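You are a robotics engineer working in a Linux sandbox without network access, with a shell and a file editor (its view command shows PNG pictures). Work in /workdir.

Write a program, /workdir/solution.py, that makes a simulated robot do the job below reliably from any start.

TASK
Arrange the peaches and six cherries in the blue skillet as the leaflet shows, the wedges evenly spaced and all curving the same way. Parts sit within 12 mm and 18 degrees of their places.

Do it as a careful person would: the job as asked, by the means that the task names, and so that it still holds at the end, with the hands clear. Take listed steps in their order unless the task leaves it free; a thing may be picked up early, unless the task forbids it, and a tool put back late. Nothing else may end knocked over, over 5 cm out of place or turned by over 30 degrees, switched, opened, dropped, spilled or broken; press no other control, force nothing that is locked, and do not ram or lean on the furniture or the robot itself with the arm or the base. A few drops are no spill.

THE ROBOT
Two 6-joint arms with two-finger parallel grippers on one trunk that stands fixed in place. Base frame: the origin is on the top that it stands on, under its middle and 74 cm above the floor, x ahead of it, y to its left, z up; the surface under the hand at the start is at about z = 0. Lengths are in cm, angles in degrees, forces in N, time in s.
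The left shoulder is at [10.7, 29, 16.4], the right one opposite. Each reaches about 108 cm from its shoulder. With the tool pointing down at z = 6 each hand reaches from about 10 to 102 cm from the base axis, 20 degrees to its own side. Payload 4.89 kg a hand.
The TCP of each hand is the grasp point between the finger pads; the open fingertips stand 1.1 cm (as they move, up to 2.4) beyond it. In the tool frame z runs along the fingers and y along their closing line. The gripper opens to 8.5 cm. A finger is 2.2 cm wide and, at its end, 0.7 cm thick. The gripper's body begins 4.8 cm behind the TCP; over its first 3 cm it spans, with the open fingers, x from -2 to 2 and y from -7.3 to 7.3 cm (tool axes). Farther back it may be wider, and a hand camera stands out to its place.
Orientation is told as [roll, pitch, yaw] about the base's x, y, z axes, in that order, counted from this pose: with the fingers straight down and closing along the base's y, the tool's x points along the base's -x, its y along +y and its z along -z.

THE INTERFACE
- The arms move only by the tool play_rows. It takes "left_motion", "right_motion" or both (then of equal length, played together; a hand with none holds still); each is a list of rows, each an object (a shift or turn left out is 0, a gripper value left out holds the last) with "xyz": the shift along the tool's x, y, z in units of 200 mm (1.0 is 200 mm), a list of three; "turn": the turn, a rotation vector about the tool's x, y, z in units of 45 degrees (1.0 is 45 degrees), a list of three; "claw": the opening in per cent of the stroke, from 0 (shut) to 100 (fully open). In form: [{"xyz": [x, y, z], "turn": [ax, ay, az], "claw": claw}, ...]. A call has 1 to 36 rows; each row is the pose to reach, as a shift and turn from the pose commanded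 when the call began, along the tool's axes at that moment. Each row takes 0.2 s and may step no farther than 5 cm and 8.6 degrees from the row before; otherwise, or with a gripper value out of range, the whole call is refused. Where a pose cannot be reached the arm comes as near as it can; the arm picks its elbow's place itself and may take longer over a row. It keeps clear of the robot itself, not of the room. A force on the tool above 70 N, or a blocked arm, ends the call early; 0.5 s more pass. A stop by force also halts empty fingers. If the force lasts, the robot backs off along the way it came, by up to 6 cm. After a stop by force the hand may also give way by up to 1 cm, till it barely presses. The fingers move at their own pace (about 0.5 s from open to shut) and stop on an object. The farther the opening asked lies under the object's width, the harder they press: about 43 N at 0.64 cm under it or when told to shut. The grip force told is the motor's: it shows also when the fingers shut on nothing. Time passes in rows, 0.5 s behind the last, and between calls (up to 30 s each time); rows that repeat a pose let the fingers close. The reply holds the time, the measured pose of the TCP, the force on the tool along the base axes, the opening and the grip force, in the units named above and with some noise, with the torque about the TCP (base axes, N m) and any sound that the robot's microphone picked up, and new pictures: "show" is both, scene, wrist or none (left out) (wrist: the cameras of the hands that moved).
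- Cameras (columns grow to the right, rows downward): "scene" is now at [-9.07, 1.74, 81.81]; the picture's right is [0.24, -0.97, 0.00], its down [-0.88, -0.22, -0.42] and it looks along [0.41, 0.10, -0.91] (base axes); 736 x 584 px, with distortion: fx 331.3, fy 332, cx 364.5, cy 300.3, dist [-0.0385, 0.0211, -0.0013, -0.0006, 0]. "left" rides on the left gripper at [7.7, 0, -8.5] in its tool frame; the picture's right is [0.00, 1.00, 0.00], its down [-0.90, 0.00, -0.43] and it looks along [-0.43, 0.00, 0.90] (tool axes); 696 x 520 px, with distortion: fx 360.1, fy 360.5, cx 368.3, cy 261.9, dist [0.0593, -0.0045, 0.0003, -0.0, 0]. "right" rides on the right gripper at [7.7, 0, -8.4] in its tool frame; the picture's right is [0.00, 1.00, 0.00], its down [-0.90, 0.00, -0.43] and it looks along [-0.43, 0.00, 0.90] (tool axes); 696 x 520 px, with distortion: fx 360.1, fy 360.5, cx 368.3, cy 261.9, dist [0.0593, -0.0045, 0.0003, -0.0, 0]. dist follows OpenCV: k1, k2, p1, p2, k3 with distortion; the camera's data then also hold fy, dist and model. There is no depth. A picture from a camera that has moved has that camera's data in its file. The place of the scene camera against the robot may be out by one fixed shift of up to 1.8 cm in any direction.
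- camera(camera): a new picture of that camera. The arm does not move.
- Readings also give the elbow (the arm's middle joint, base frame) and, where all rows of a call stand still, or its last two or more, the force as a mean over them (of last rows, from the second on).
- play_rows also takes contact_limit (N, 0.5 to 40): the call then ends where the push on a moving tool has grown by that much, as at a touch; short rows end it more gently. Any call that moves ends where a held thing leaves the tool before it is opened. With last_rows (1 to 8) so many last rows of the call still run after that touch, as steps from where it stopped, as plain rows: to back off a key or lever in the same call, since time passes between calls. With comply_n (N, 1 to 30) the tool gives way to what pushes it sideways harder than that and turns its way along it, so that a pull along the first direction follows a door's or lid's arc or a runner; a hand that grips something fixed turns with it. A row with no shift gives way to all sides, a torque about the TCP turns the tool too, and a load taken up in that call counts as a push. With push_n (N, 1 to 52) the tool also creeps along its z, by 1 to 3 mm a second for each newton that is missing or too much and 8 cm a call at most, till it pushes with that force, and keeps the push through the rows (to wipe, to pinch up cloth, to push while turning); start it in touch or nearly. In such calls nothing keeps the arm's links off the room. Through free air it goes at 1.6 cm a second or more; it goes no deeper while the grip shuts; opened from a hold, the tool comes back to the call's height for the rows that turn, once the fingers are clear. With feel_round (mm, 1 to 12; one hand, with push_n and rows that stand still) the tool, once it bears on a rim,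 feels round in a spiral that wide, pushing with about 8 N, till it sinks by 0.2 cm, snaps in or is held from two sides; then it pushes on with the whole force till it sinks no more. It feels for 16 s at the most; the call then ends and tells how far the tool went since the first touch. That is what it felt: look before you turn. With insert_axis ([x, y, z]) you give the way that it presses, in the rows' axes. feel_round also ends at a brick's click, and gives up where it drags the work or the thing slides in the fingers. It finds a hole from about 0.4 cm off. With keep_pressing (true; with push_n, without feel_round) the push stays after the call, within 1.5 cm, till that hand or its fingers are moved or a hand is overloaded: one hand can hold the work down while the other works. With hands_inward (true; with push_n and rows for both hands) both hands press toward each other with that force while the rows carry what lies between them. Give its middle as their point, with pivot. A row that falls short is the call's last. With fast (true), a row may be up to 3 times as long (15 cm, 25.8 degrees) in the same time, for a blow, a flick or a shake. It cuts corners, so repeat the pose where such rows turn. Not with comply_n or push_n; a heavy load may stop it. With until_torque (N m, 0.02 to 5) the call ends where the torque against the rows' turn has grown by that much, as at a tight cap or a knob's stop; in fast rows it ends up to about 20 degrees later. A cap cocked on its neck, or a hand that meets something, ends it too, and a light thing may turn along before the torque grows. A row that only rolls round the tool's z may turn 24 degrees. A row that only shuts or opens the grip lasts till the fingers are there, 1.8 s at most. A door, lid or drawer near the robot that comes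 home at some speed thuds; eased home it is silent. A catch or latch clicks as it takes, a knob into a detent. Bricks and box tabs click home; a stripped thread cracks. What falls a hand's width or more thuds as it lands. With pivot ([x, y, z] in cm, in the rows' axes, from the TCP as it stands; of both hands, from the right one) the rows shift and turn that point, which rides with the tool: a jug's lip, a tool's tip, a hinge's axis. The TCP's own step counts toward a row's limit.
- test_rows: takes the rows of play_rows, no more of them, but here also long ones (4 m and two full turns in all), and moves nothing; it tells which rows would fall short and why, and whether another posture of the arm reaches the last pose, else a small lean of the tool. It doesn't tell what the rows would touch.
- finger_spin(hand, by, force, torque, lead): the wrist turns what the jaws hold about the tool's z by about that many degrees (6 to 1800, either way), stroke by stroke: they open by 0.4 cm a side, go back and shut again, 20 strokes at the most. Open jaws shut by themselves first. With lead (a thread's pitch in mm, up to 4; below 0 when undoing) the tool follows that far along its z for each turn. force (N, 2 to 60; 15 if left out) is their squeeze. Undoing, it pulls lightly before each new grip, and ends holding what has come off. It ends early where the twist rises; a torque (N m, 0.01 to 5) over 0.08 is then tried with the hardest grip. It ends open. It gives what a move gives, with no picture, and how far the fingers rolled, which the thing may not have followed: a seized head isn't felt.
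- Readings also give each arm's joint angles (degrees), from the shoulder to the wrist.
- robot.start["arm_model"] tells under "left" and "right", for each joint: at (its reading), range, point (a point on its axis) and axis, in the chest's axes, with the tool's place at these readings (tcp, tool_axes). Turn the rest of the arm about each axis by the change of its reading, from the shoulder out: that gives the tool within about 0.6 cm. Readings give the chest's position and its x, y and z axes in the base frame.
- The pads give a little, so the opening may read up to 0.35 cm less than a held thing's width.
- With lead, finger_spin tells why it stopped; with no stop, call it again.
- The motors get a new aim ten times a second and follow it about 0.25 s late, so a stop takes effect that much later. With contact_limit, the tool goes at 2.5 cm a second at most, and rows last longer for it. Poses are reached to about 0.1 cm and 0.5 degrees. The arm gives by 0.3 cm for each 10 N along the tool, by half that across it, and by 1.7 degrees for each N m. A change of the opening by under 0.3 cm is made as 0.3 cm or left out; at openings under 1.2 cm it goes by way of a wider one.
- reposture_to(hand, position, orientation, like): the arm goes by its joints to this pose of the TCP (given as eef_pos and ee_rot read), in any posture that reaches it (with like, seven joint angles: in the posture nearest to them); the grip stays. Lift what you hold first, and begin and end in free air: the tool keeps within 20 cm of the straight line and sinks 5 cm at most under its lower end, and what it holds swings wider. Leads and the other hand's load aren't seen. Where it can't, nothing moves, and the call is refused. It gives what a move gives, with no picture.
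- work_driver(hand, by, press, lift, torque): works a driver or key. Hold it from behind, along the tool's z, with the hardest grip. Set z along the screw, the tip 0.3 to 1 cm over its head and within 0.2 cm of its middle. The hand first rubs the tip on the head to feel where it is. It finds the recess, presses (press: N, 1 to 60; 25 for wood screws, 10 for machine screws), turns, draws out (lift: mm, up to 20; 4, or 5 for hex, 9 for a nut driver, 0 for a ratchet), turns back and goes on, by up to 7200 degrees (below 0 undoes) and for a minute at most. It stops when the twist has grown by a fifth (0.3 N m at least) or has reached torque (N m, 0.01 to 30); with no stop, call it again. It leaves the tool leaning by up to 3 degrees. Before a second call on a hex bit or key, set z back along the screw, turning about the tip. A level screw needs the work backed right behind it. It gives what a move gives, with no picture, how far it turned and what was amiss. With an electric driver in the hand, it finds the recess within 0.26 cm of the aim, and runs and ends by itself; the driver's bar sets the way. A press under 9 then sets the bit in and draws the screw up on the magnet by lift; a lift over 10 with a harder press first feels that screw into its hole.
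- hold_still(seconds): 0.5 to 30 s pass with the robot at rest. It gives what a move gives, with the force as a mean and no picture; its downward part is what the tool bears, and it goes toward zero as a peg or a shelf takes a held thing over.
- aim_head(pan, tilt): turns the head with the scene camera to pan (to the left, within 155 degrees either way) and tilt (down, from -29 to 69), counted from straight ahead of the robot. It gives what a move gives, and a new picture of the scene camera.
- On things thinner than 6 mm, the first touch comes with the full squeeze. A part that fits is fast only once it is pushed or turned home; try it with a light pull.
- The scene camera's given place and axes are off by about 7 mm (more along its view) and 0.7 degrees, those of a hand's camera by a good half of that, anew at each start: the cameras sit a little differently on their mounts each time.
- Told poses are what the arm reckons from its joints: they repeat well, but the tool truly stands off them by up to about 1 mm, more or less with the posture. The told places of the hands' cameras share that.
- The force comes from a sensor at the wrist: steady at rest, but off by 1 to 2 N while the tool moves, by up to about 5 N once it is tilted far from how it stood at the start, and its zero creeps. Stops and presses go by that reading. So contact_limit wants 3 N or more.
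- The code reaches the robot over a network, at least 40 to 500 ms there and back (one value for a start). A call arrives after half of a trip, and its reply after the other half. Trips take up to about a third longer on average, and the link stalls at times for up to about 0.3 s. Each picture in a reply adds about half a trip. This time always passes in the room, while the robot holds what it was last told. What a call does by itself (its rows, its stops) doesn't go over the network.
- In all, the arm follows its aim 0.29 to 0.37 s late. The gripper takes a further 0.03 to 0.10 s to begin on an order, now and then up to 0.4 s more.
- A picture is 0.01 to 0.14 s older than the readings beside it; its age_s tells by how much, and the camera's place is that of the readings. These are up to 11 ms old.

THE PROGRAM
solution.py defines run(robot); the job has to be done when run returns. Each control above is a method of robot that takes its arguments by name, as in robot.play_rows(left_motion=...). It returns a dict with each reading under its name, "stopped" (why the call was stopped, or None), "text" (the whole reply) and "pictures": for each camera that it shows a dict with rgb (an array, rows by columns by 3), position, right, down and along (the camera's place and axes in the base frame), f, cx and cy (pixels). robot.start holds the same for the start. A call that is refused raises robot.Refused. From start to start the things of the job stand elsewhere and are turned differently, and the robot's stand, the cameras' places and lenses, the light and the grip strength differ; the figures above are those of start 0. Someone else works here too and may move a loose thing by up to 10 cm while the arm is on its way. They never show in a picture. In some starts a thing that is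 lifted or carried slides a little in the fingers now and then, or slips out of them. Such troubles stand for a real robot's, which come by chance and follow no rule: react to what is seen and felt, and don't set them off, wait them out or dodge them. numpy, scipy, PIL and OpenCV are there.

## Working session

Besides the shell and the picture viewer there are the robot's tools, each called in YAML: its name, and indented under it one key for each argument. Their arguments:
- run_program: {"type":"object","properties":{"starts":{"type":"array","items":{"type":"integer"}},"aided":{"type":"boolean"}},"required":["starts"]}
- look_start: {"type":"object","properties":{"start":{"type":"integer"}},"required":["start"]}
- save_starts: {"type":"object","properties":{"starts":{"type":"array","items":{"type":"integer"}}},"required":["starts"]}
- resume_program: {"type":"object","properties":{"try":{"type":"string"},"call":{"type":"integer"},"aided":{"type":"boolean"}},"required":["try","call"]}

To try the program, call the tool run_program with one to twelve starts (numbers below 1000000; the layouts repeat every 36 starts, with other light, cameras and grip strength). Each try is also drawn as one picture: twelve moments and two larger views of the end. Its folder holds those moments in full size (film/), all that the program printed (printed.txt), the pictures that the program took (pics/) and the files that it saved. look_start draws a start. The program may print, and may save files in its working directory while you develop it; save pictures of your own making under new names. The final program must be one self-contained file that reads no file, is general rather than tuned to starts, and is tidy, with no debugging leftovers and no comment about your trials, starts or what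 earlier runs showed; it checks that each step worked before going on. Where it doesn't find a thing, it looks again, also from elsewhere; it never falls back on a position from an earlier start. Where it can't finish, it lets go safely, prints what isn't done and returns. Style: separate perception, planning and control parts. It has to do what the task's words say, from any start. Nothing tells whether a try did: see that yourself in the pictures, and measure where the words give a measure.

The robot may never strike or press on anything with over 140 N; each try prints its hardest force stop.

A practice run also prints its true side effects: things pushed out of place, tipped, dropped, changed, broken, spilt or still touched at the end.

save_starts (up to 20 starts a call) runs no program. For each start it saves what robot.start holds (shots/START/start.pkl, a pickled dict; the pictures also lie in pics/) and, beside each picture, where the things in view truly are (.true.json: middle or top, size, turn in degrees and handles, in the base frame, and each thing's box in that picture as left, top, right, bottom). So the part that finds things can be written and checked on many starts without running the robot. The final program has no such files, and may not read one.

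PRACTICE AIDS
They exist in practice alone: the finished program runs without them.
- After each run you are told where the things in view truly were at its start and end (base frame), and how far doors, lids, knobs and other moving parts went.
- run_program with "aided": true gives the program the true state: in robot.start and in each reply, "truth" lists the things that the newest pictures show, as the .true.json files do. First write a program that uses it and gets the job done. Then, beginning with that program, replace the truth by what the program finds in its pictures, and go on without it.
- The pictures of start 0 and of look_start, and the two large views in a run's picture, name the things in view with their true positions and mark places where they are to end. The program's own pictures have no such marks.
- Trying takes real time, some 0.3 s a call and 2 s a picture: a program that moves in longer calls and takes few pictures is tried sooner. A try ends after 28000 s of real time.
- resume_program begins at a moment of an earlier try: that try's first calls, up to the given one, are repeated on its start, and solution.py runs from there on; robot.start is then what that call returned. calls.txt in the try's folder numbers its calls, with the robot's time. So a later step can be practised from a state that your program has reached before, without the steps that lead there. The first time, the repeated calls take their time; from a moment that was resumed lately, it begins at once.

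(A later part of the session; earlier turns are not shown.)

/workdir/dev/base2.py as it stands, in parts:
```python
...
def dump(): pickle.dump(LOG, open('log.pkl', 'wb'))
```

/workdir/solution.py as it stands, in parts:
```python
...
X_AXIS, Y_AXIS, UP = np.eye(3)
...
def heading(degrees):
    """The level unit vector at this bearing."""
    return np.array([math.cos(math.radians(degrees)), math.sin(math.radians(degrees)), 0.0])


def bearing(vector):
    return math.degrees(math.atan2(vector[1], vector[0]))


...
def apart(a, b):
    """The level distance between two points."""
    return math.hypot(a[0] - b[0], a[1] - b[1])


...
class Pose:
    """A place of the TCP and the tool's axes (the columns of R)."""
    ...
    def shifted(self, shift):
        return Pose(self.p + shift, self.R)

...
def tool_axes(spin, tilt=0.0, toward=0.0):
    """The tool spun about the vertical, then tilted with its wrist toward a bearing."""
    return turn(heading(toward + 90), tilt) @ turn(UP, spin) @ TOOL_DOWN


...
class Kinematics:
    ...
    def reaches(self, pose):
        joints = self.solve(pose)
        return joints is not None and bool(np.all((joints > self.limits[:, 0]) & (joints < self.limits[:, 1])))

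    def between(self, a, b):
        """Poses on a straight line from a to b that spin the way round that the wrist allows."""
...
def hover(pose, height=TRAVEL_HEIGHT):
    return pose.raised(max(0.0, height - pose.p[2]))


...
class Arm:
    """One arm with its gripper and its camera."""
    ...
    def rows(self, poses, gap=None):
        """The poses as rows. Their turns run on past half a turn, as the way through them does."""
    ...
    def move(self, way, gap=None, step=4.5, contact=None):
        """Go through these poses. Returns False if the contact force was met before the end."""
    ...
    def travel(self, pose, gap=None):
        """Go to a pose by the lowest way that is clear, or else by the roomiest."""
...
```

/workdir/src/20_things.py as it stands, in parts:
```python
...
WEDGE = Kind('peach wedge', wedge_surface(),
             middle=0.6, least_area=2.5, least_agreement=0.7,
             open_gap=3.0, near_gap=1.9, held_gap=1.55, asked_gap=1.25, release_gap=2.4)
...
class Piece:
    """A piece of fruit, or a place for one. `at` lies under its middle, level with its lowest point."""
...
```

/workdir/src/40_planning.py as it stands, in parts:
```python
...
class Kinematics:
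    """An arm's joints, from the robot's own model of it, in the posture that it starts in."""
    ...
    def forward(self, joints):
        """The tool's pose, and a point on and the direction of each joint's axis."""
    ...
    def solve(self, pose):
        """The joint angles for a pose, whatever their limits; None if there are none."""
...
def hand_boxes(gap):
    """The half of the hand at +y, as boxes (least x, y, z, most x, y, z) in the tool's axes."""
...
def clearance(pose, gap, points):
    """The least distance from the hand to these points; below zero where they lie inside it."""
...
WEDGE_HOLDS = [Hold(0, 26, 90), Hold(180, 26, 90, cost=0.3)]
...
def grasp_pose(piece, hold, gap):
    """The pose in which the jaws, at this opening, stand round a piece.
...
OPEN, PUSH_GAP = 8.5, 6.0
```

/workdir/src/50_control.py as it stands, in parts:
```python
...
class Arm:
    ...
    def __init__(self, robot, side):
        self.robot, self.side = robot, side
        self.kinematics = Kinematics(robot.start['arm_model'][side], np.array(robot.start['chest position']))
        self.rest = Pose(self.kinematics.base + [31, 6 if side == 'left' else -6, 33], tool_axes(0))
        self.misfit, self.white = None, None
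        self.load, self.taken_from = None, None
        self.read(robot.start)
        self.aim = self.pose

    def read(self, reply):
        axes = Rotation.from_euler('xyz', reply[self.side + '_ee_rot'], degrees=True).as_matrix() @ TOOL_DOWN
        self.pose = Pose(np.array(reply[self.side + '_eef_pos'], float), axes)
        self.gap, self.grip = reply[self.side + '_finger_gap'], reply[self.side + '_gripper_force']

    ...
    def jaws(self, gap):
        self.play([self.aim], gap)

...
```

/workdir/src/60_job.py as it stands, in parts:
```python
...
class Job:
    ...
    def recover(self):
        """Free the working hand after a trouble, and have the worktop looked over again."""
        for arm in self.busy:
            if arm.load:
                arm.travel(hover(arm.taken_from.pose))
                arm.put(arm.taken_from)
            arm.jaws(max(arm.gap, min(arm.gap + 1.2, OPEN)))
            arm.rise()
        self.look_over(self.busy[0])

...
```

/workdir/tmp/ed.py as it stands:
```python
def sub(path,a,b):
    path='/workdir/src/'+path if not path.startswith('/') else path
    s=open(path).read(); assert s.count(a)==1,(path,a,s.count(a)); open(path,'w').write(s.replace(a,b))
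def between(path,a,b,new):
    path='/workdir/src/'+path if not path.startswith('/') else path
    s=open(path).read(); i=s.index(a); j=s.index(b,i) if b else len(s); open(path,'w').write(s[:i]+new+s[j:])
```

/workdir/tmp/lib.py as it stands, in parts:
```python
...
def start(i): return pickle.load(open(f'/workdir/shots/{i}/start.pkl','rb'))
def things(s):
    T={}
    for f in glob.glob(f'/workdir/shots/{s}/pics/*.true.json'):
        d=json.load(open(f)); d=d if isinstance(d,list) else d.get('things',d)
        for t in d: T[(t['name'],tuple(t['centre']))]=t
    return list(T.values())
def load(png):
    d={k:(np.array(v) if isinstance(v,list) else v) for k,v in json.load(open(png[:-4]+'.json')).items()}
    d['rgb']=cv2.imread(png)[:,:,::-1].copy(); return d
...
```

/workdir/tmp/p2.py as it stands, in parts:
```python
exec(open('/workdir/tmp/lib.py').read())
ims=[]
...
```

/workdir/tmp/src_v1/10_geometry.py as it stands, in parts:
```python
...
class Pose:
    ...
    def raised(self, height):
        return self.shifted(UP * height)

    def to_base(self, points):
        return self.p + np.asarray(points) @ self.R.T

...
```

View /workdir/tmp/a.png

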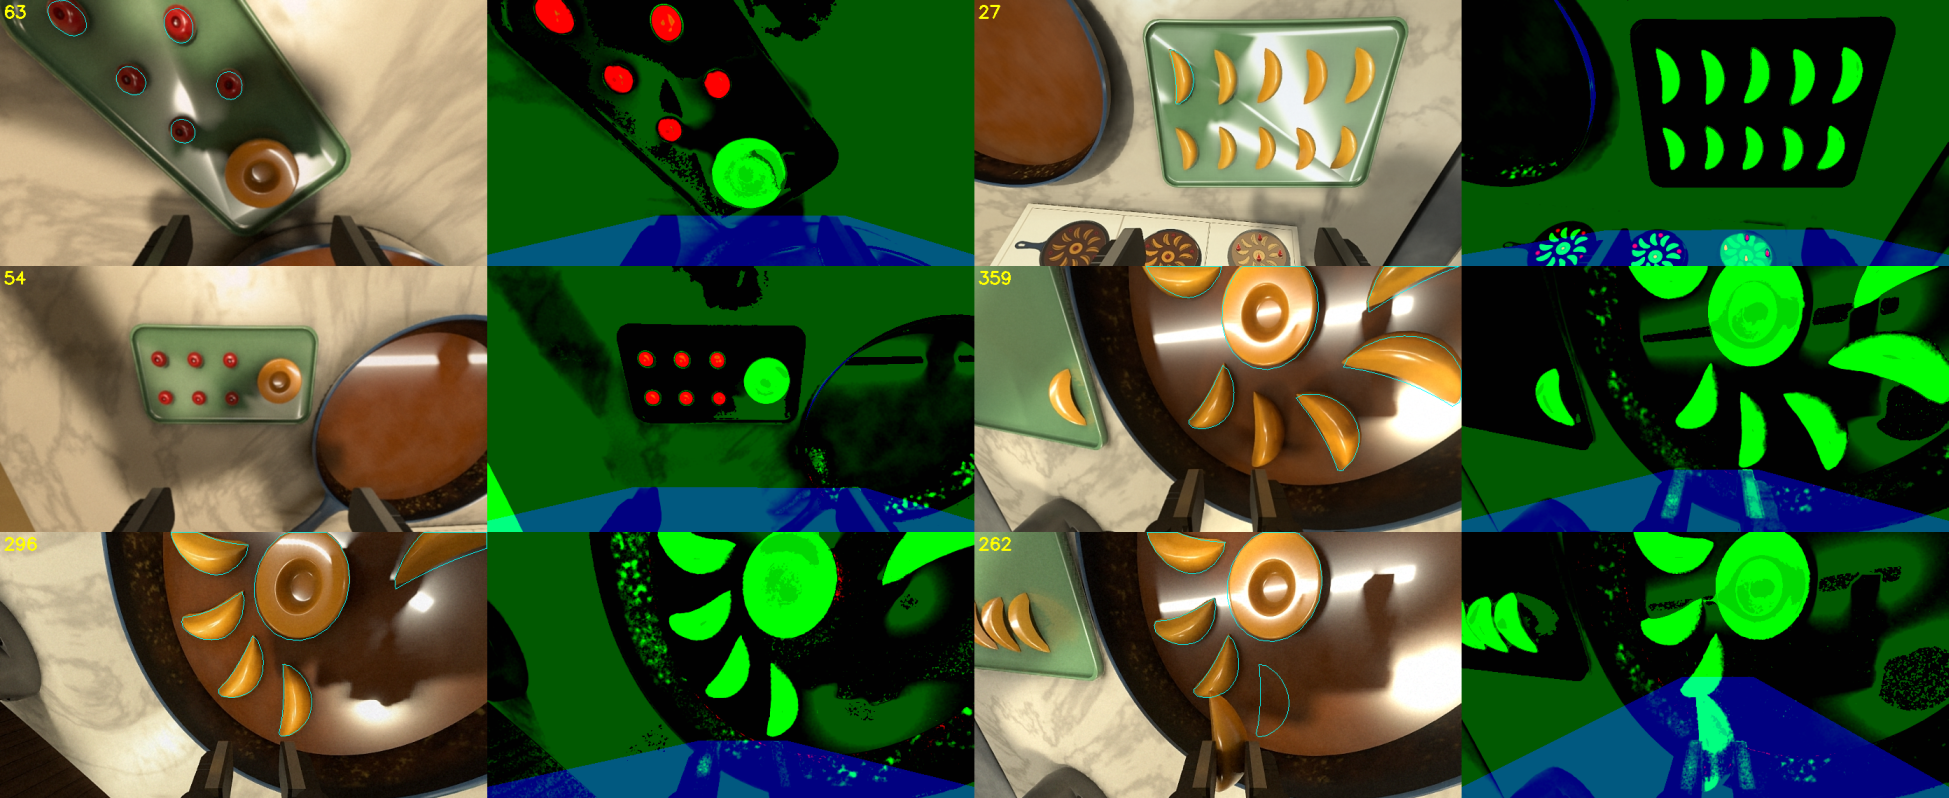

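```bash
cd /workdir && python3 - <<'E'
exec(open('/workdir/tmp/ed.py').read())
sub('20_things.py','least_area=2.5, least_agreement=0.7','least_area=2.5, least_agreement=0.5')
sub('60_job.py','arm.jaws(max(arm.gap, min(arm.gap + 1.2, OPEN)))','arm.jaws(min(arm.gap + 1.2, OPEN))')
exec(open('/workdir/tmp/lib.py').read())
st=start(2); m=st['arm_model']['left']
for k,v in m.items(): print(k,np.array(v).tolist())
K=Kinematics(m,np.array(st['chest position']))
for at,yaw in (((25.93,43.23),-7),((23.65,37.0),-37),((22.58,31.9),-45),((29.8,36.7),0),((20.63,20.81),-39),((34.2,36.2),-4),((30.4,47.6),0),((30.1,42.2),-9),((29.5,31.2),-2)):
    p=grasp_pose(Piece(WEDGE,np.array([*at,0.5]),yaw),WEDGE_HOLDS[0],3.0); j=K.solve(p); print(at,yaw,j, '\n   ',K.forward(j)[1][2:].round(0).tolist())
E
grep -h "would meet the robot" runs/033_start2/trace.txt | head -1; cat dev/e13.py | head -50; grep -n "fetch\|deliver" runs/033_start1/trace.txt | cut -c1-140 | head -32
```

```text
at [-14.07, 16.35, 0.0, 83.32, 99.64, 90.02, -14.11]
range [[-170.0, 170.0], [-95.0, 112.0], [0.0, 0.0], [2.0, 164.0], [-66.0, 273.0], [-170.0, 170.0], [-175.0, 175.0]]
point [[6.0, 42.0, 0.0], [9.35, 28.61, 0.0], [9.35, 28.61, 0.0], [17.78, 44.23, 40.78], [55.26, 53.62, 34.2], [58.35, 41.3, 34.2], [68.04, 43.73, 24.19]]
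axis [[0.0, 0.0, -1.0], [-0.243, 0.97, 0.0], [0.0, 0.0, 0.0], [-0.243, 0.97, 0.0], [0.243, -0.97, 0.0], [0.97, 0.243, -0.0005], [0.0006, -0.0002, 1.0]]
slides [False, False, False, False, False, False, False]
tcp [68.03, 43.74, 9.99]
tool_axes [[-1.0, 0.0007, 0.0006], [0.0007, 1.0, 0.0002], [-0.0006, 0.0002, -1.0]]
(25.93, 43.23) -7 [-63.74 -24.5  155.26 106.04  81.68 -72.57] 
    [[-1.0, 26.0, 55.0], [12.0, 53.0, 29.0], [23.0, 47.0, 29.0], [27.0, 51.0, 16.0]]
(23.65, 37.0) -37 [-42.37 -24.11 154.83 105.11  85.36 -80.42] 
    [[-6.0, 30.0, 55.0], [16.0, 50.0, 30.0], [24.0, 40.0, 30.0], [28.0, 43.0, 16.0]]
(22.58, 31.9) -45 [-28.46 -24.49 155.15 105.6   82.82 -75.05] 
    [[-9.0, 33.0, 55.0], [17.0, 47.0, 30.0], [23.0, 36.0, 30.0], [28.0, 37.0, 16.0]]
(29.8, 36.7) 0 [-48.38 -24.66 156.8  112.11  73.06 -51.39] 
    [[-5.0, 28.0, 55.0], [14.0, 50.0, 29.0], [24.0, 42.0, 29.0], [30.0, 44.0, 16.0]]
(20.63, 20.81) -39 [ -3.84 -22.91 156.65 115.39  71.24 -45.89] 
    [[-10.0, 40.0, 56.0], [18.0, 42.0, 28.0], [19.0, 29.0, 28.0], [25.0, 27.0, 16.0]]
(34.2, 36.2) -4 [-38.68 -11.97 150.87 120.6   71.2  -45.74] 
    [[-0.0, 36.0, 58.0], [20.0, 52.0, 28.0], [28.0, 42.0, 28.0], [35.0, 44.0, 16.0]]
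(30.4, 47.6) 0 [-62.22 -12.32 149.31 113.62  78.21 -64.67] 
    [[2.0, 34.0, 58.0], [15.0, 57.0, 29.0], [26.0, 51.0, 29.0], [30.0, 55.0, 16.0]]
(30.1, 42.2) -9 [-52.69 -15.33 151.21 112.65  78.   -64.17] 
    [[-0.0, 33.0, 57.0], [16.0, 54.0, 29.0], [26.0, 47.0, 29.0], [31.0, 50.0, 16.0]]
(29.5, 31.2) -2 [-36.68 -26.29 158.41 115.19  69.97 -41.68] 
    [[-9.0, 30.0, 54.0], [15.0, 48.0, 28.0], [22.0, 37.0, 28.0], [30.0, 39.0, 16.0]]
 191  260.2     ? left hand would fall short: row 6 (row 6: the arm would meet the robot's body; short by 10.1 cm and 0.0 degrees; another posture o
def run(robot):
    rng=np.random.default_rng(int(robot.start['left_eef_pos'][0]*100))
    L = Arm(robot,'left'); A=Arm(robot,'right')
    A.move(A.p+[0,0,8],free=True); A.move([45,-55,35],free=True)
    L.move(L.p+[0,0,8],free=True,gap=0); shut=L.grip; L.move([36,28,22],free=True,gap=3.0); r=L.shot('x')
    W=[t for t in robot.start['truth'] if t['name']=='peach wedge']
    W.sort(key=lambda t:t['centre'][0])
    cases=[(th,mode,m) for th in (10,20,30) for mode,m in (('A',0.2),('B',0.3),('B',0.7))]
    for t,(th,mode,m) in zip(W[:5]+W[:4],cases):
        n=near(L.r,np.array(t['centre'])); c=np.array(n[1]); y=n[3]
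        out=[]
        for k in range(3):
            phi=-27; h=0.12
            g=1.27-(m*math.sin(math.radians(th))*0.6)
            yy=y+rng.normal(0,1.5); cc=c+rng.normal(0,0.08,3)
            def G(g): return wedge_grasp(cc,yy,phi,th,mode,h,m,g)
            R=G(3)[1]; tcp=lambda g:G(g)[0]
            L.move(tcp(3.0)+[0,0,2.8],R,gap=3.0,free=True)
            if k==0: L.shot('x')
            p=tcp(1.55)
            L.play([(tcp(3)+[0,0,1],R),(tcp(3),R),(tcp(3),R,2.3),(tcp(2.3),R,2.3),(tcp(1.9),R,1.9),(p,R,1.9),(p,R,1.9)])
            r=L.play([(p,R,g)]); a='%.2f %.2f/%.1f/%.1f'%(g,L.gap,L.grip,L.F[2])
            r=L.play([(p+[0,0,0.5],R),(p+[0,0,1.5],R),(p+[0,0,3],R),(p+[0,0,3],R)])
            if not r['stopped']: r=L.play([(p+[3,0,3],R),(p+[-1,0,3],R),(p+[0,-3,3],R),(p+[0,0,3],R),(p+[0,0,3],R)])
            n=near(r,c); a+=' up %.2f/%.1f z%.1f dy%.0f t%d'%(L.gap,L.grip,n[1][2],n[3]-yy,n[4])
            if r['stopped']: L.play([(p+[0,0,1],R,2.6)]*2)
            else: L.play([(p+[0,0,1],R),(p+[0,0,0.1],R),(p+[0,0,0.1],R),(p+[0,0,0.1],R,2.6)])
            r=L.play([(tcp(2.6)+[0,0,0.2],R,2.6),(tcp(2.6)+[0,0,1],R),(tcp(2.6)+[0,0,2.8],R)])
            n=near(r,c); out.append(a+' end %d'%n[4]); c=np.array(n[1]); y=n[3]
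        print('W',th,mode,m,' | '.join(out))
    L.move([36,20,22],free=True); L.move([28,-10,22],(0,0,-70),free=True); L.move([24,-20,22],(0,0,-70),free=True); T=L.shot('x')['truth']
    C=[t for t in T if t['name']=='candied cherry']; H=[t for t in T if t['name']=='peach half'][0]
    for t,w,h,overs in [(H,5.6,1.3,(0.25,0.3,0.4,0.5))]+[(c,1.9,0.25,o) for c,o in zip(C,((0.25,0.25),(0.3,0.35),(0.45,0.45),(0.7,0.7),(0.15,0.15,0.15,0.12,0.12)))]:
        out=[]; c=np.array(t['centre'])
        for o in overs:
            p=np.array([c[0],c[1],0.5+h+tip(w)]); R=rot_of((0,0,-70))
            L.move([c[0],c[1],8],R,gap=w+1.2,free=True)
            L.play([(p+[0,0,2],R),(p,R),(p,R,w+0.4),(p,R)])
            L.play([(p,R,w-o)]); a='%.2f %.2f/%.1f'%(w-o,L.gap,L.grip)
            r=L.move(p+[0,0,3],R,step=1); n=near(r,c); a+=' up %.2f/%.1f z%.1f t%d'%(L.gap,L.grip,n[1][2],n[4])
            L.play([(p+[0,0,1],R),(p+[0,0,0.1],R),(p+[0,0,0.1],R),(p+[0,0,0.1],R,w+1)]); r=L.move(p+[0,0,4],R); n=near(r,c); c=np.array(n[1])
            out.append(a+' end %s %d'%(n[2],n[4]))
        print(t['name'][-6:],' | '.join(out))
78:  61   64.4     fetch right  half[ 24.04 -17.88   0.5 ]/0 [ half[ 24.04 -17.88   0.5 ]/53 s0 t0 c0.0]
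90:  68   76.9     deliver right Hold(spin=0, tilt=0, toward=0, cost=0.0) 0 0
117:  91   97.2     fetch left wedge[40.06 52.77  0.5 ]/-9 [wedge[40.06 52.77  0.5 ]/-9 s0 t26 c2.3]
132: 101  112.8     deliver left Hold(spin=0, tilt=26, toward=90, cost=0.0) 1 1
144: 113  123.4     fetch left wedge[38.81 30.71  0.5 ]/2 [wedge[38.81 30.71  0.5 ]/2 s180 t26 c0.0]
159: 123  142.8     deliver left Hold(spin=180, tilt=26, toward=90, cost=0.3) 1 5
198: 148  159.4     fetch left wedge[38.25 28.65  0.5 ]/-7 [wedge[38.25 28.65  0.5 ]/-7 s180 t26 c0.0]
213: 158  180.3     deliver left Hold(spin=180, tilt=26, toward=90, cost=0.3) 1 5
225: 170  194.4     fetch left wedge[39.71 47.26  0.5 ]/3 [wedge[39.71 47.26  0.5 ]/3 s0 t26 c0.0]
240: 180  210.7     deliver left Hold(spin=0, tilt=26, toward=90, cost=0.0) 1 0
252: 192  221.2     fetch left wedge[39.07 36.23  0.5 ]/-5 [wedge[39.07 36.23  0.5 ]/-5 s0 t26 c0.0]
267: 202  236.6     deliver left Hold(spin=0, tilt=26, toward=90, cost=0.0) 1 9
279: 214  247.4     fetch left wedge[39.38 41.71  0.5 ]/-5 [wedge[39.38 41.71  0.5 ]/-5 s0 t26 c0.0]
294: 224  264.4     deliver left Hold(spin=0, tilt=26, toward=90, cost=0.0) 1 8
306: 236  275.7     fetch left wedge[30.76 53.26  0.5 ]/-4 [wedge[30.76 53.26  0.5 ]/-4 s0 t26 c2.0]
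321: 246  292.9     deliver left Hold(spin=0, tilt=26, toward=90, cost=0.0) 1 2
333: 258  303.5     fetch left wedge[30.53 47.75  0.5 ]/0 [wedge[30.53 47.75  0.5 ]/0 s0 t26 c0.0]
348: 268  319.7     deliver left Hold(spin=0, tilt=26, toward=90, cost=0.0) 1 7
360: 278  331.9     fetch left wedge[29.89 36.73  0.5 ]/0 [wedge[29.89 36.73  0.5 ]/0 s0 t26 c0.0]
375: 288  350.1     deliver left Hold(spin=0, tilt=26, toward=90, cost=0.0) 1 3
426: 318  373.1     fetch left wedge[29.91 36.42  0.5 ]/0 [wedge[29.91 36.42  0.5 ]/0 s0 t26 c0.0]
441: 328  389.1     deliver left Hold(spin=0, tilt=26, toward=90, cost=0.0) 1 3
454: 341  399.8     fetch left wedge[30.14 42.2   0.5 ]/-9 [wedge[30.14 42.2   0.5 ]/-9 s0 t26 c0.0]
469: 351  416.7     deliver left Hold(spin=0, tilt=26, toward=90, cost=0.0) 1 6
533: 393  463.5     fetch left wedge[29.1  30.67  0.5 ]/-15 [wedge[29.1  30.67  0.5 ]/-15 s0 t26 c0.0]
548: 403  480.3     deliver left Hold(spin=0, tilt=26, toward=90, cost=0.0) 1 4
584: 428  503.3     fetch right herry[ 23.4  -24.44   0.5 ]/0 [herry[ 23.4  -24.44   0.5 ]/60 s0 t10 c0.1]
596: 435  515.6     deliver right Hold(spin=0, tilt=10, toward=0, cost=0.6666666666666666) 2 2
608: 449  526.7     fetch right herry[ 19.11 -22.27   0.5 ]/0 [herry[ 19.11 -22.27   0.5 ]/56 s0 t10 c0.0]
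620: 456  539.3     deliver right Hold(spin=0, tilt=10, toward=0, cost=0.6666666666666666) 2 3
634: 472  549.9     fetch right herry[ 21.41 -28.38   0.5 ]/0 [herry[ 21.41 -28.38   0.5 ]/56 s0 t10 c0.4]
646: 479  562.9     deliver right Hold(spin=0, tilt=10, toward=0, cost=0.6666666666666666) 2 1
```

View /workdir/runs/033_start1/film.png

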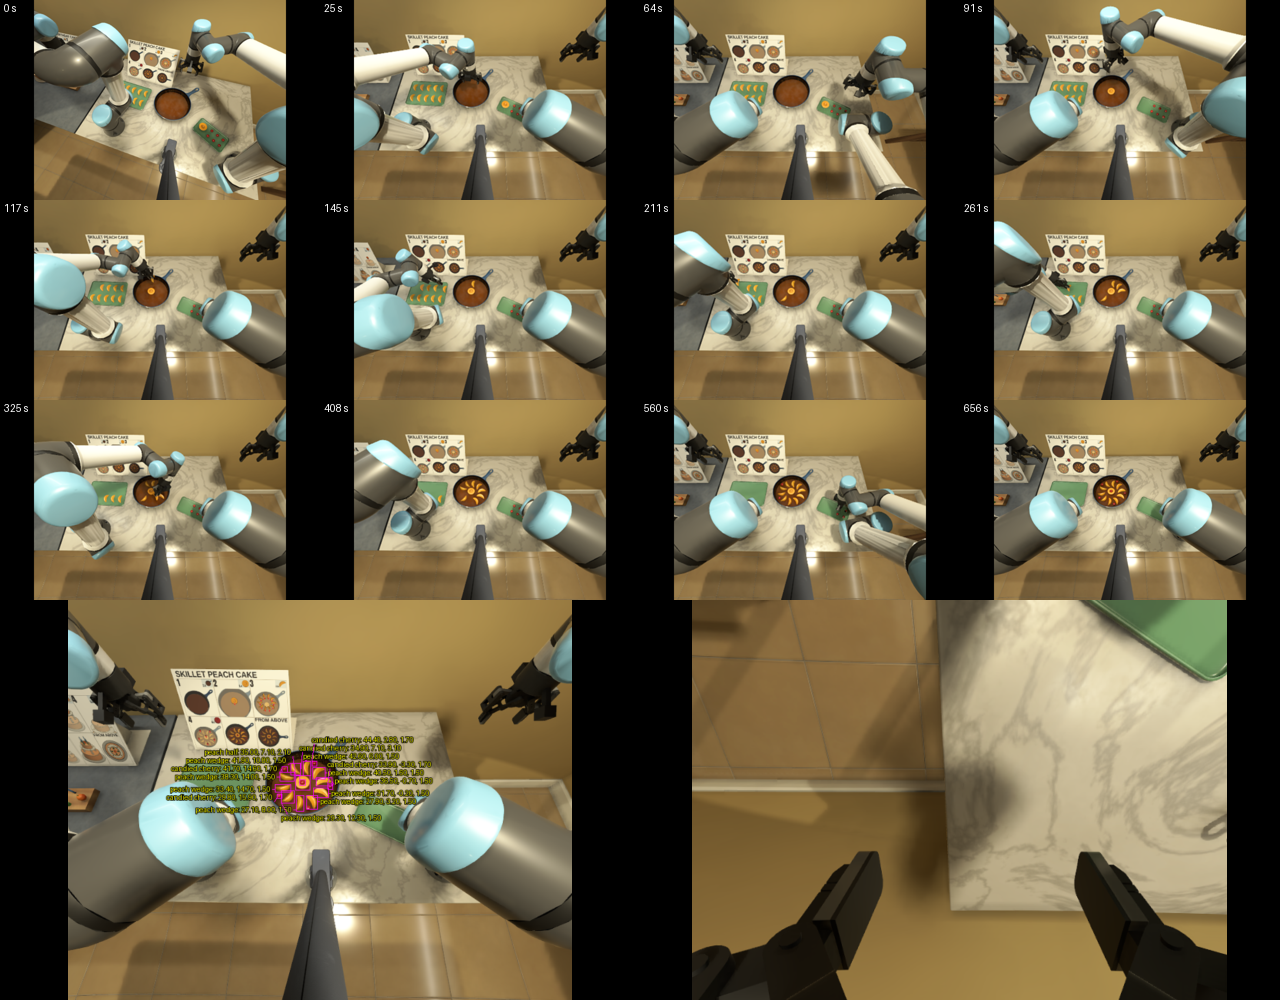

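```bash
cd /workdir && python3 - <<'E'
exec(open('/workdir/tmp/lib.py').read())
for s in range(36):
    st=start(s); K=Kinematics(st['arm_model']['left'],np.array(st['chest position']))
    W=[t for t in things(s) if t['name']=='peach wedge']
    W.sort(key=lambda t:apart(t['centre'],K.base))
    print(s,K.base[:2],len(W),' '.join('%4.1f/%3.0f/%3.0f'%(apart(t['centre'],K.base),bearing(np.array(t['centre'])-K.base),t['yaw']) for t in W[:5]))
E
cat > dev/e28.py <<'E'

def run(robot):
    import pickle
    L=Arm(robot,'left'); R=Arm(robot,'right')
    R.move([hover(R.aim,33)]); R.travel(R.rest)
    L.move([hover(L.aim,33)]); L.travel(Pose(np.array([40,38,25.]),tool_axes(0)),3.0)
    rng=np.random.default_rng(1); out=[]; K=L.kinematics
    for gap in (3.0,0.0,6.0):
      L.jaws(gap)
      for i in range(170):
        for _ in range(100):
            b=rng.uniform(-65,35); r=rng.uniform(13,27); tilt=rng.uniform(0,45); tow=b+rng.uniform(-90,90); spin=rng.uniform(-180,180)
            goal=Pose(K.base+r*heading(b)+UP*rng.choice([3.3,3.3,7,11]),tool_axes(spin,tilt,tow))
            far=goal.shifted(heading(b)*20)
            if K.reaches(far) and K.solve(goal) is not None: break
        lead=K.between(L.aim,hover(far,25))+[far]
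        line=[goal.shifted(heading(b)*d) for d in np.arange(14,-4,-0.75)]
        t=robot.test_rows(**L.rows(lead+line))['text']
        out.append((gap,len(lead),[(p.p,p.R) for p in line],t))
    pickle.dump((robot.start['arm_model'],out),open('self.pkl','wb'))
E
cat src/*.py dev/e28.py > solution.py
```

```text
0 [ 5.99 42.  ] 10 28.6/-10/ -8 29.0/-21/-18 29.4/  1/-12 30.3/-31/ -9 32.5/-40/-11
1 [ 6. 42.] 10 24.1/  0/ -9 24.4/-13/  0 25.0/ 13/  1 25.9/-25/ -2 27.1/ 24/ -3
2 [ 6.01 42.02] 9 19.5/-13/ -5 20.5/-28/-16 22.9/-41/ -6 26.1/-52/ -9 28.7/-12/ -4
3 [ 6.01 42.01] 10 25.3/-17/ -8 25.5/ -4/-13 26.1/-29/-19 28.2/-40/ -9 31.1/-49/-12
4 [ 6.01 42.  ] 10 22.6/-21/-10 22.7/ -7/-15 23.8/-34/-21 26.2/-45/-11 29.3/-55/-13
5 [ 6.   42.01] 9 22.0/ -7/ 16 24.3/-19/  6 27.4/-29/ 15 30.1/  9/  6 30.8/ -1/ 17
6 [ 5.97 42.  ] 10 24.2/  1/ -5 24.4/-12/  0 25.7/-25/-11 28.1/-35/ -1 31.1/-44/ -3
7 [ 6.   41.99] 9 17.6/-25/ 16 21.3/-37/  6 23.7/ -1/  6 25.5/-13/ 17 25.7/-45/ 15
8 [ 6.01 41.99] 10 24.9/  3/ -7 25.1/-10/  3 25.9/ 15/  4 26.6/-21/  1 27.9/ 26/ -1
9 [ 6.   42.01] 10 23.8/ -6/  8 25.8/-18/ 13 28.7/-28/  2 32.2/-36/ 12 32.8/ -2/  3
10 [ 6.   41.99] 10 19.2/-17/-11 19.9/ -1/-15 20.1/-32/-21 22.5/-46/-12 25.8/-57/-14
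11 [ 5.99 41.99] 10 18.5/ -7/ -1 19.9/-23/  3 22.5/-36/ -7 26.0/-46/  2 27.7/ -5/ -6
12 [ 5.99 41.99] 10 24.2/-26/-16 24.3/-13/-20 25.3/-39/-26 27.6/-50/-17 30.7/-59/-19
13 [ 6. 42.] 10 28.8/ -5/  2 30.0/-16/  7 32.2/-25/ -4 35.1/-33/  6 38.0/ -3/ -3
14 [ 6. 42.] 10 22.1/ 11/ 19 22.6/ 25/ 14 23.1/ -2/  8 25.2/-14/ 18 28.3/-24/ 16
15 [ 6.   41.99] 10 28.7/  0/ -8 29.0/-11/  1 29.4/ 11/  2 30.4/-21/ -1 31.1/ 21/ -2
16 [ 6. 42.] 10 21.1/ -5/  9 23.1/-19/ 14 26.1/-30/  3 29.9/-38/ 13 30.1/ -1/  4
17 [ 6.01 42.  ] 10 23.8/-12/-10 24.1/-25/-20 24.7/  1/-14 25.7/-37/-11 28.3/-47/-13
18 [ 6.   41.99] 9 21.1/-10/ -2 22.2/-24/-13 24.3/-37/ -3 27.5/-47/ -5 30.3/ -9/ -1
19 [ 6.   42.01] 10 15.7/-14/-17 16.1/-34/-19 17.1/  4/-26 20.0/ 19/-16 23.9/ 29/-20
20 [ 6.   41.98] 10 23.4/-21/-28 23.9/-34/-19 24.1/ -8/-18 25.6/-47/-21 26.1/  4/-22
21 [ 6.01 42.01] 9 16.9/-19/ 11 19.9/-33/  1 23.8/-44/ 10 24.5/  3/  1 25.5/-10/ 12
22 [ 6.   41.98] 10 22.0/-17/ -7 22.1/ -3/-12 23.2/-31/-18 25.5/-43/ -8 28.7/-52/-10
23 [ 6.   41.99] 10 18.6/-13/-12 19.3/-30/-14 19.6/  3/-21 21.9/ 17/-11 25.2/ 27/-15
24 [ 6. 42.] 10 18.8/-19/ -2 21.1/-34/  2 24.3/-45/ -8 27.7/-14/ -8 28.4/-53/  1
25 [ 6.   41.99] 10 21.5/-10/-11 21.7/-25/-22 22.8/  4/-16 23.1/-38/-12 25.8/-49/-14
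26 [ 6.01 41.99] 10 25.8/-16/  5 28.3/-27/ 10 31.6/-35/ -1 34.6/-11/  0 35.5/-42/  9
27 [ 6.02 42.  ] 10 21.4/  8/ 10 22.3/ -6/ 15 24.4/-18/  4 27.4/-29/ 14 30.7/  9/  5
28 [ 6. 42.] 9 19.6/-28/-19 19.9/-12/-29 20.9/-43/-21 24.5/ 14/-23 28.8/-26/-25
29 [ 6.   41.99] 10 18.7/-22/-11 18.9/ -5/-16 20.1/-38/-22 22.7/-51/-12 26.3/-61/-14
30 [ 6.01 42.01] 8 21.1/-32/  7 24.2/  4/  8 25.2/-41/ 17 25.7/ -9/ 19 28.2/-19/ 11
31 [ 6.   42.02] 10 24.1/  5/ 15 24.2/ 18/ 10 25.2/ -8/  4 27.3/-19/ 14 30.4/-28/ 12
32 [ 5.99 42.01] 10 20.9/-20/-31 21.2/-35/-21 22.0/ -6/-20 22.9/-49/-23 24.4/  6/-25
33 [ 5.99 42.  ] 10 15.9/-19/ 21 19.9/-31/ 25 23.7/ -5/ 15 24.5/-39/ 15 26.6/-15/ 26
34 [ 6. 42.] 10 16.0/-29/ 11 20.0/-41/ 15 23.8/-15/  5 24.5/-49/  5 26.7/-26/ 16
35 [ 6.   42.02] 10 17.4/ -4/ -6 18.1/-22/ -1 20.3/-37/-12 23.6/-48/ -2 26.6/ -5/-11
```

run_program:
  starts: [2]

```text
start 2: the program ran to its end; ended at 149 s after 519 calls; force stops 0; side effects: none; picture: runs/034_start2/film.png
truly, at the start (base frame, cm): peach wedge middle [25.0, 37.8, 1.1], turned -5.0 degrees; peach wedge middle [24.1, 32.3, 1.1], turned -16.0 degrees; peach wedge middle [23.2, 26.9, 1.1], turned -6.0 degrees; peach wedge middle [22.2, 21.5, 1.1], turned -9.0 degrees; peach wedge middle [35.0, 41.6, 1.1], turned -15.0 degrees; peach wedge middle [34.1, 36.2, 1.1], turned -4.0 degrees; peach wedge middle [33.2, 30.8, 1.1], turned -12.0 degrees; peach wedge middle [32.2, 25.3, 1.1], turned -12.0 degrees; peach wedge middle [31.3, 19.9, 1.1], turned -4.0 degrees; peach half middle [34.6, -24.1, 1.7], turned -62.0 degrees; candied cherry middle [35.4, -30.7, 1.3], turned -62.0 degrees; candied cherry middle [37.4, -34.6, 1.3], turned -12.0 degrees; candied cherry middle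 [39.5, -38.5, 1.3], turned 38.0 degrees; candied cherry middle [39.6, -28.5, 1.3], turned 88.0 degrees; candied cherry middle [41.7, -32.4, 1.3], turned 138.0 degrees; candied cherry middle [43.8, -36.2, 1.3], turned -172.0 degrees
truly, at the end (base frame, cm): peach wedge middle [26.0, 43.2, 1.1], turned -10.0 degrees; peach wedge middle [25.0, 37.8, 1.1], turned -5.0 degrees; peach wedge middle [24.1, 32.3, 1.1], turned -16.0 degrees; peach wedge middle [23.2, 26.9, 1.1], turned -6.0 degrees; peach wedge middle [22.2, 21.5, 1.1], turned -9.0 degrees; peach wedge middle [35.0, 41.6, 1.1], turned -15.0 degrees; peach wedge middle [34.1, 36.2, 1.1], turned -4.0 degrees; peach wedge middle [33.2, 30.8, 1.1], turned -12.0 degrees; peach wedge middle [32.2, 25.3, 1.1], turned -12.0 degrees; peach wedge middle [31.3, 19.9, 1.1], turned -4.0 degrees; peach half middle [34.6, -24.1, 1.7], turned -62.0 degrees; candied cherry middle [35.4, -30.7, 1.3], turned -62.0 degrees; candied cherry middle [37.4, -34.6, 1.3], turned -12.0 degrees; candied cherry middle [39.5, -38.5, 1.3], turned 38.0 degrees; candied cherry middle [39.6, -28.5, 1.3], turned 88.0 degrees; candied cherry middle [41.7, -32.4, 1.3], turned 138.0 degrees
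```

```bash
cd /workdir && cat > tmp/s1.py <<'E'
exec(open('/workdir/tmp/lib.py').read())
model,out=pickle.load(open('runs/034_start2/self.pkl','rb')); K=Kinematics(model['left'],np.array([0,0,16.41]))
data=[]; why=Counter()
for gap,nl,line,t in out:
    m=re.search(r'fall short: row ([\d, ]+).*?\(row (\d+): ([^;]+);',t)
    first=int(m.group(2))-1-nl if m else len(line); reason=m.group(3) if m else 'none'
    if first<1: why['lead '+reason]+=1; continue
    why[reason]+=1
    data.append((gap,reason,Pose(*line[first-1]),Pose(*line[min(first,len(line)-1)])))
print(why)
def local(pose,gap):
    j=K.solve(pose)
    if j is None: return None
    _,pts,axes=K.forward(j); ax=axes[1]; sh=K.base+UP*16.41
    F=np.array([np.cross(ax,UP),-ax,UP])
    return j,F,sh
rows=[]
for gap,reason,a,b in data:
    la=local(a,gap)
    if la is None: continue
    j,F,sh=la
    # hand points
    B=hand_boxes(gap); best=None
    for bi,box in enumerate(B):
        g=np.array(list(product(*[np.linspace(box[i],box[i+3],4) for i in range(3)]))); g=np.vstack([g,g*[1,-1,1]])
        q=(a.to_base(g)-sh)@F.T
        d=np.linalg.norm(q-np.outer(np.clip(q[:,1],0,13.8),[0,1,0]),axis=1)
        dc=np.hypot(q[:,0],q[:,2])
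        if best is None or d.min()<best[0]: best=(d.min(),bi,q[d.argmin()])
    rows.append((reason,gap,j,best,a.p[2]))
for reason in set(r[0] for r in rows):
    R=[r for r in rows if r[0]==reason]; print(reason,len(R),'dist',np.percentile([r[3][0] for r in R],[0,5,25,50,75,95,100]),'q3',np.percentile([r[2][2] for r in R],[0,5,50,95,100]))
R=[r for r in rows if 'body' in r[0]]
for bi in range(6):
    S=[r for r in R if r[3][1]==bi]
    if S: print(bi,len(S),np.percentile([r[3][0] for r in S],[0,5,25,50,75,95,100]))
for r in sorted(R,key=lambda r:-r[3][0])[:25:2]: print(r[1],r[2],'%.1f'%r[3][0],r[3][1],r[3][2],r[4])
pickle.dump(data,open('tmp/self.pkl','wb'))
E
python3 tmp/s1.py
```

```text
Counter({"the arm would meet the robot's body": 248, 'none': 246, 'joint 6 at its end (1 is at the shoulder)': 16})
none 246 dist [ 5.4   7.42  9.71 12.1  14.77 17.89 24.05] q3 [131.3  139.03 149.85 157.95 159.42]
the arm would meet the robot's body 248 dist [ 4.94  6.07  7.82  8.75 11.71 15.03 17.82] q3 [141.5  147.54 158.02 159.16 159.52]
joint 6 at its end (1 is at the shoulder) 16 dist [ 9.06 10.07 12.85 13.95 17.78 20.11 20.72] q3 [139.05 143.81 151.38 158.43 158.72]
1 1 [8.66 8.66 8.66 8.66 8.66 8.66 8.66]
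2 3 [ 8.35  8.41  8.64  8.93 10.67 12.06 12.41]
3 113 [ 6.19  7.75  8.41  8.95 11.68 14.97 16.44]
4 31 [ 7.59  7.65  8.68 12.47 15.02 16.62 17.82]
5 100 [ 4.94  5.77  6.57  7.72  9.91 13.06 14.1 ]
3.0 [ -18.39  -14.17  158.48  147.81  107.01 -169.45] 17.8 4 [17.68  7.36  2.26] 3.3
0.0 [ 21.72 -17.42 158.33 143.19 102.18  65.43] 16.4 3 [16.08  9.66 -3.44] 3.3
6.0 [ 24.19 -19.26 158.48 139.39 102.94 159.64] 15.9 4 [15.84 14.    1.22] 3.3
3.0 [  11.93  -22.62  158.42  135.52   90.71 -168.42] 15.8 4 [15.66  9.78  2.29] 3.3
6.0 [-53.18 -19.4  158.48 139.83 101.45 136.54] 15.4 4 [15.32 11.8   1.8 ] 3.3
0.0 [ 24.31 -14.29 159.   140.23 116.77  88.48] 15.4 3 [15.1   5.06 -2.76] 3.3
6.0 [  6.58 -20.33 158.62 139.85  97.57 117.26] 15.0 3 [14.6  12.94 -3.58] 3.3
6.0 [ -32.83  -11.68  159.13  138.06  122.8  -152.91] 15.0 4 [14.34  2.97 -4.44] 3.3
3.0 [  28.55  -22.2   158.63  137.09   92.   -122.68] 14.9 3 [14.53 11.03 -3.13] 3.3
0.0 [ -13.96  -23.54  158.67  134.51   90.19 -119.41] 14.5 3 [14.19 12.05 -3.04] 3.3
3.0 [ 41.95 -16.19 158.36 135.33 114.95 121.25] 14.5 3 [13.89  8.95 -4.03] 3.3
6.0 [ -55.41  -22.72  158.48  135.52   90.04 -125.63] 14.4 3 [14.08 10.95 -3.08] 3.3
6.0 [-65.4  -23.48 158.86 135.37  90.23 -90.7 ] 14.0 3 [13.65 13.92 -3.11] 3.3
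```

```bash
cd /workdir && cat > tmp/s2.py <<'E'
exec(open('/workdir/tmp/lib.py').read())
model,out=pickle.load(open('runs/034_start2/self.pkl','rb')); K=Kinematics(model['left'],np.array([0,0,16.41]))
data=pickle.load(open('tmp/self.pkl','rb'))
S=[]
for gap,reason,a,b in data:
    for pose,blocked in ((a,False),(b,'body' in reason)):
        j=K.solve(pose)
        if j is None: continue
        _,pts,axes=K.forward(j); S.append((gap,blocked,j,pose,-axes[1]))
q3=np.array([s[2][2] for s in S]); B=np.array([s[1] for s in S])
for lo in np.arange(157,161,0.5): m=(q3>=lo)&(q3<lo+.5); print(lo,m.sum(),B[m].mean() if m.any() else '')
S=[s for s in S if s[2][2]<158.3]; B=np.array([s[1] for s in S]); sh=K.base+UP*16.41
def dist(s,x):
    gap,_,j,pose,lat=s
    pts=np.array([sh+lat*t for t in np.linspace(0,x[0],6)])
    return clearance(pose,gap,pts+0)
import types
def clear2(pose,gap,points):
    local=(points-pose.p)@pose.R; local[:,1]=np.abs(local[:,1]); boxes=hand_boxes(gap)[:,None]
    beyond=np.maximum(boxes[...,:3]-local,local-boxes[...,3:]); return np.linalg.norm(np.maximum(beyond,0),axis=-1).min(axis=1)
for L in (13,15,17,19,21):
    d=np.array([clear2(s[3],s[0],np.array([sh+s[4]*t for t in np.linspace(0,L,8)])) for s in S])
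    dm=d.min(1); print(L,'blocked',np.percentile(dm[B],[0,5,50,90,95,100]),'free',np.percentile(dm[~B],[0,1,5,10,50]))
    for bi in (2,3,4,5):
        m=d.argmin(1)==bi
        if (m&B).any(): print('    ',bi,(m&B).sum(),np.percentile(dm[m&B],[0,5,50,95,100]),np.percentile(dm[m&~B],[0,5,50]))
L=15
d=np.array([clear2(s[3],s[0],np.array([sh+s[4]*t for t in np.linspace(0,L,8)])) for s in S]).min(1)
for i in np.argsort(-d*B)[:10]:
    s=S[i]; F=np.array([np.cross(-s[4],UP),s[4],UP]); print('%.1f'%d[i],s[0],s[2],F@(s[3].p-sh),F@s[3].back,F@s[3].R[:,0])
E
python3 tmp/s2.py
```

```text
157.0 19 0.3157894736842105
157.5 25 0.12
158.0 52 0.19230769230769232
158.5 86 0.13953488372093023
159.0 80 0.575
159.5 52 0.9807692307692307
160.0 18 1.0
160.5 0 
13 blocked [ 4.17  5.12  7.14  8.15  8.65 11.79] free [ 4.95  5.71  6.67  7.41 11.02]
     2 3 [ 7.7   7.75  8.23 11.44 11.79] [ 8.3   8.3  14.67]
     3 54 [ 5.41  6.53  7.64 10.03 10.52] [ 6.21  7.94 11.4 ]
     4 8 [6.88 6.9  7.69 8.33 8.41] [ 7.46  8.09 13.19]
     5 48 [4.17 4.86 6.07 7.3  7.73] [4.95 5.95 8.79]
15 blocked [ 4.14  5.02  7.14  8.05  8.57 11.79] free [ 4.95  5.62  6.56  7.19 11.05]
     2 3 [ 7.17  7.24  7.84 11.4  11.79] [ 8.05  8.25 12.84]
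     3 52 [ 5.48  6.32  7.62 10.07 10.53] [ 6.22  7.93 11.35]
     4 9 [6.86 6.87 7.51 8.34 8.43] [ 7.44  8.29 13.32]
     5 49 [4.14 4.64 5.8  7.14 7.68] [4.95 5.87 8.81]
17 blocked [ 3.91  4.78  7.09  8.06  8.59 11.8 ] free [ 4.96  5.57  6.52  7.2  10.97]
     2 3 [ 7.17  7.24  7.89 11.4  11.8 ] [ 7.72  7.72 12.87]
     3 53 [ 5.42  6.07  7.6  10.03 10.54] [ 6.23  7.79 11.39]
     4 8 [6.95 6.97 7.56 8.38 8.45] [ 7.4   8.08 13.23]
     5 49 [3.91 4.38 5.79 7.17 7.64] [4.96 5.78 8.76]
19 blocked [ 3.09  4.73  7.07  8.04  8.57 11.81] free [ 4.05  5.53  6.52  7.16 10.97]
     2 5 [ 6.47  6.6   7.86 11.02 11.81] [ 7.37  7.66 12.65]
     3 48 [ 5.43  6.6   7.65 10.14 10.55] [ 6.19  7.84 11.39]
     4 8 [6.86 6.87 7.58 8.34 8.42] [ 7.4   8.3  13.24]
     5 53 [3.09 4.3  5.94 7.25 7.65] [4.05 5.76 8.78]
21 blocked [ 3.38  4.7   7.06  8.08  8.57 11.83] free [ 4.03  5.58  6.51  7.15 11.02]
     2 4 [ 6.03  6.2   7.51 11.23 11.83] [ 6.83  7.59 12.64]
     3 50 [ 5.56  6.05  7.68 10.16 10.52] [ 6.27  7.78 11.42]
     4 7 [6.98 6.99 7.62 8.38 8.44] [ 7.44  8.33 13.26]
     5 52 [3.38 4.42 5.86 7.31 7.68] [4.03 5.75 8.81]
11.8 6.0 [ -47.3   -15.38  147.3    91.54  105.97 -166.1 ] [10.44  6.74 -9.41] [0.62 0.28 0.73] [ 0.78 -0.23 -0.58]
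10.5 3.0 [  8.88  -6.66 149.39 101.93 106.07 113.49] [ 11.2    6.7  -13.11] [0.63 0.28 0.73] [ 0.14  0.88 -0.45]
10.4 0.0 [-12.97 -10.31 154.59 109.02 118.63  83.19] [ 11.22   1.8  -13.11] [0.51 0.48 0.72] [-0.37  0.87 -0.32]
10.3 6.0 [-27.33  -9.89 151.22 105.64 109.37 -71.09] [ 12.01   5.37 -13.11] [0.55 0.33 0.77] [-0.08 -0.89  0.44]
9.9 3.0 [-41.35 -19.49 157.31 113.69 114.82 -85.93] [ 12.3    3.23 -13.11] [0.37 0.42 0.83] [ 0.11 -0.91  0.41]
8.8 3.0 [  27.76  -19.48  148.44   94.59  106.13 -100.94] [11.44  6.67 -9.41] [0.54 0.28 0.79] [ 0.31 -0.94  0.12]
8.4 3.0 [-60.93 -12.99 153.19  98.97 101.69 145.98] [  7.44   8.49 -13.11] [0.65 0.2  0.74] [ 0.55  0.55 -0.63]
8.3 3.0 [ -21.32  -18.56  154.17  102.34   79.65 -122.97] [  9.2   17.74 -13.11] [ 0.54 -0.18  0.82] [ 0.37 -0.83 -0.42]
8.2 3.0 [ -46.65  -53.67  152.49   96.36   92.44 -149.97] [13.44 12.37 -5.41] [0.04 0.04 1.  ] [ 0.87 -0.5  -0.02]
8.2 0.0 [ -30.46  -25.55  156.08  104.4    83.39 -103.46] [  9.86  16.18 -13.11] [ 0.44 -0.11  0.89] [ 0.16 -0.97 -0.2 ]
```

```bash
cd /workdir && cat > tmp/s3.py <<'E'
exec(open('/workdir/tmp/lib.py').read())
model,out=pickle.load(open('runs/034_start2/self.pkl','rb')); K=Kinematics(model['left'],np.array([0,0,16.41]))
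sh=K.base+UP*16.41
def clear2(pose,gap,points):
    local=(points-pose.p)@pose.R; local[:,1]=np.abs(local[:,1]); boxes=hand_boxes(gap)[:,None]
    beyond=np.maximum(boxes[...,:3]-local,local-boxes[...,3:]); return np.linalg.norm(np.maximum(beyond,0),axis=-1).min(axis=1)
def margin(pose,gap):
    j=K.solve(pose)
    if j is None: return -9,-9
    lat=-K.forward(j)[2][1]
    d=clear2(pose,gap,np.array([sh+lat*t for t in (0,5,10,15)]+[K.base+UP*z for z in (4,10)]))
    return 159-j[2],(d-[8.3,8.3,8.3,8.3,8.3,7.3]).min()
if __name__=='__main__':
  data=pickle.load(open('tmp/self.pkl','rb'))
  m=np.array([margin(b,g)[1] for g,r,a,b in data if 'body' in r and margin(b,g)[0]>0.7]); print('blocked',np.percentile(m,[50,90,95,99,100]))
  print('lean bearing rel. to outward; min r for hold0/hold180: final only | +axis approach | +vertical approach')
  for rel in range(-180,180,20):
    row=[]
    for mode in (0,1,2):
      for hold in WEDGE_HOLDS:
        best=None
        for r in np.arange(36,11,-0.5):
            p=grasp_pose(Piece(WEDGE,K.base+[r,0,0.5],rel-90),hold,3.0)
            P=[p]+[[],[p.shifted(p.back*d) for d in (4,8)],[p.raised(d) for d in (4,7.5)]][mode]
            if min(min(margin(q,3.0)) for q in P)<0.3: break
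            best=r
        row.append(best)
    print(rel,row)
E
python3 tmp/s3.py
```

```text
blocked [-0.82 -0.03  0.45  1.13  1.62]
lean bearing rel. to outward; min r for hold0/hold180: final only | +axis approach | +vertical approach
-180 [None, None, None, None, None, None]
-160 [None, None, None, None, None, None]
-140 [np.float64(35.5), np.float64(35.5), np.float64(35.5), np.float64(35.5), np.float64(35.5), np.float64(35.5)]
-120 [np.float64(31.5), np.float64(31.5), np.float64(31.5), np.float64(31.5), np.float64(31.5), np.float64(31.5)]
-100 [np.float64(26.5), np.float64(26.5), np.float64(26.5), np.float64(26.5), np.float64(26.5), np.float64(26.5)]
-80 [np.float64(21.5), np.float64(21.5), np.float64(21.5), np.float64(21.5), np.float64(21.5), np.float64(21.5)]
-60 [np.float64(17.0), np.float64(17.0), np.float64(17.0), np.float64(17.0), np.float64(17.0), np.float64(17.0)]
-40 [np.float64(14.0), np.float64(14.0), np.float64(14.0), np.float64(14.0), np.float64(14.0), np.float64(15.0)]
-20 [np.float64(12.0), np.float64(13.0), np.float64(12.0), np.float64(13.0), np.float64(13.0), np.float64(14.0)]
0 [np.float64(12.0), np.float64(12.0), np.float64(12.0), np.float64(12.0), np.float64(13.5), np.float64(13.5)]
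20 [np.float64(13.5), np.float64(13.5), np.float64(13.5), np.float64(13.5), np.float64(15.0), np.float64(15.0)]
40 [np.float64(15.0), np.float64(15.0), np.float64(15.0), np.float64(15.0), np.float64(16.5), np.float64(16.5)]
60 [np.float64(17.0), np.float64(17.0), np.float64(17.0), np.float64(17.0), np.float64(18.5), np.float64(18.5)]
80 [np.float64(20.0), np.float64(20.0), np.float64(20.5), np.float64(20.5), np.float64(21.5), np.float64(21.5)]
100 [np.float64(23.5), np.float64(23.0), np.float64(24.0), np.float64(23.0), np.float64(24.5), np.float64(23.5)]
120 [np.float64(28.5), np.float64(28.5), np.float64(29.5), np.float64(28.5), np.float64(28.5), np.float64(28.5)]
140 [np.float64(34.5), np.float64(34.5), np.float64(34.5), np.float64(34.5), np.float64(34.5), np.float64(34.5)]
160 [None, None, None, None, None, None]
```

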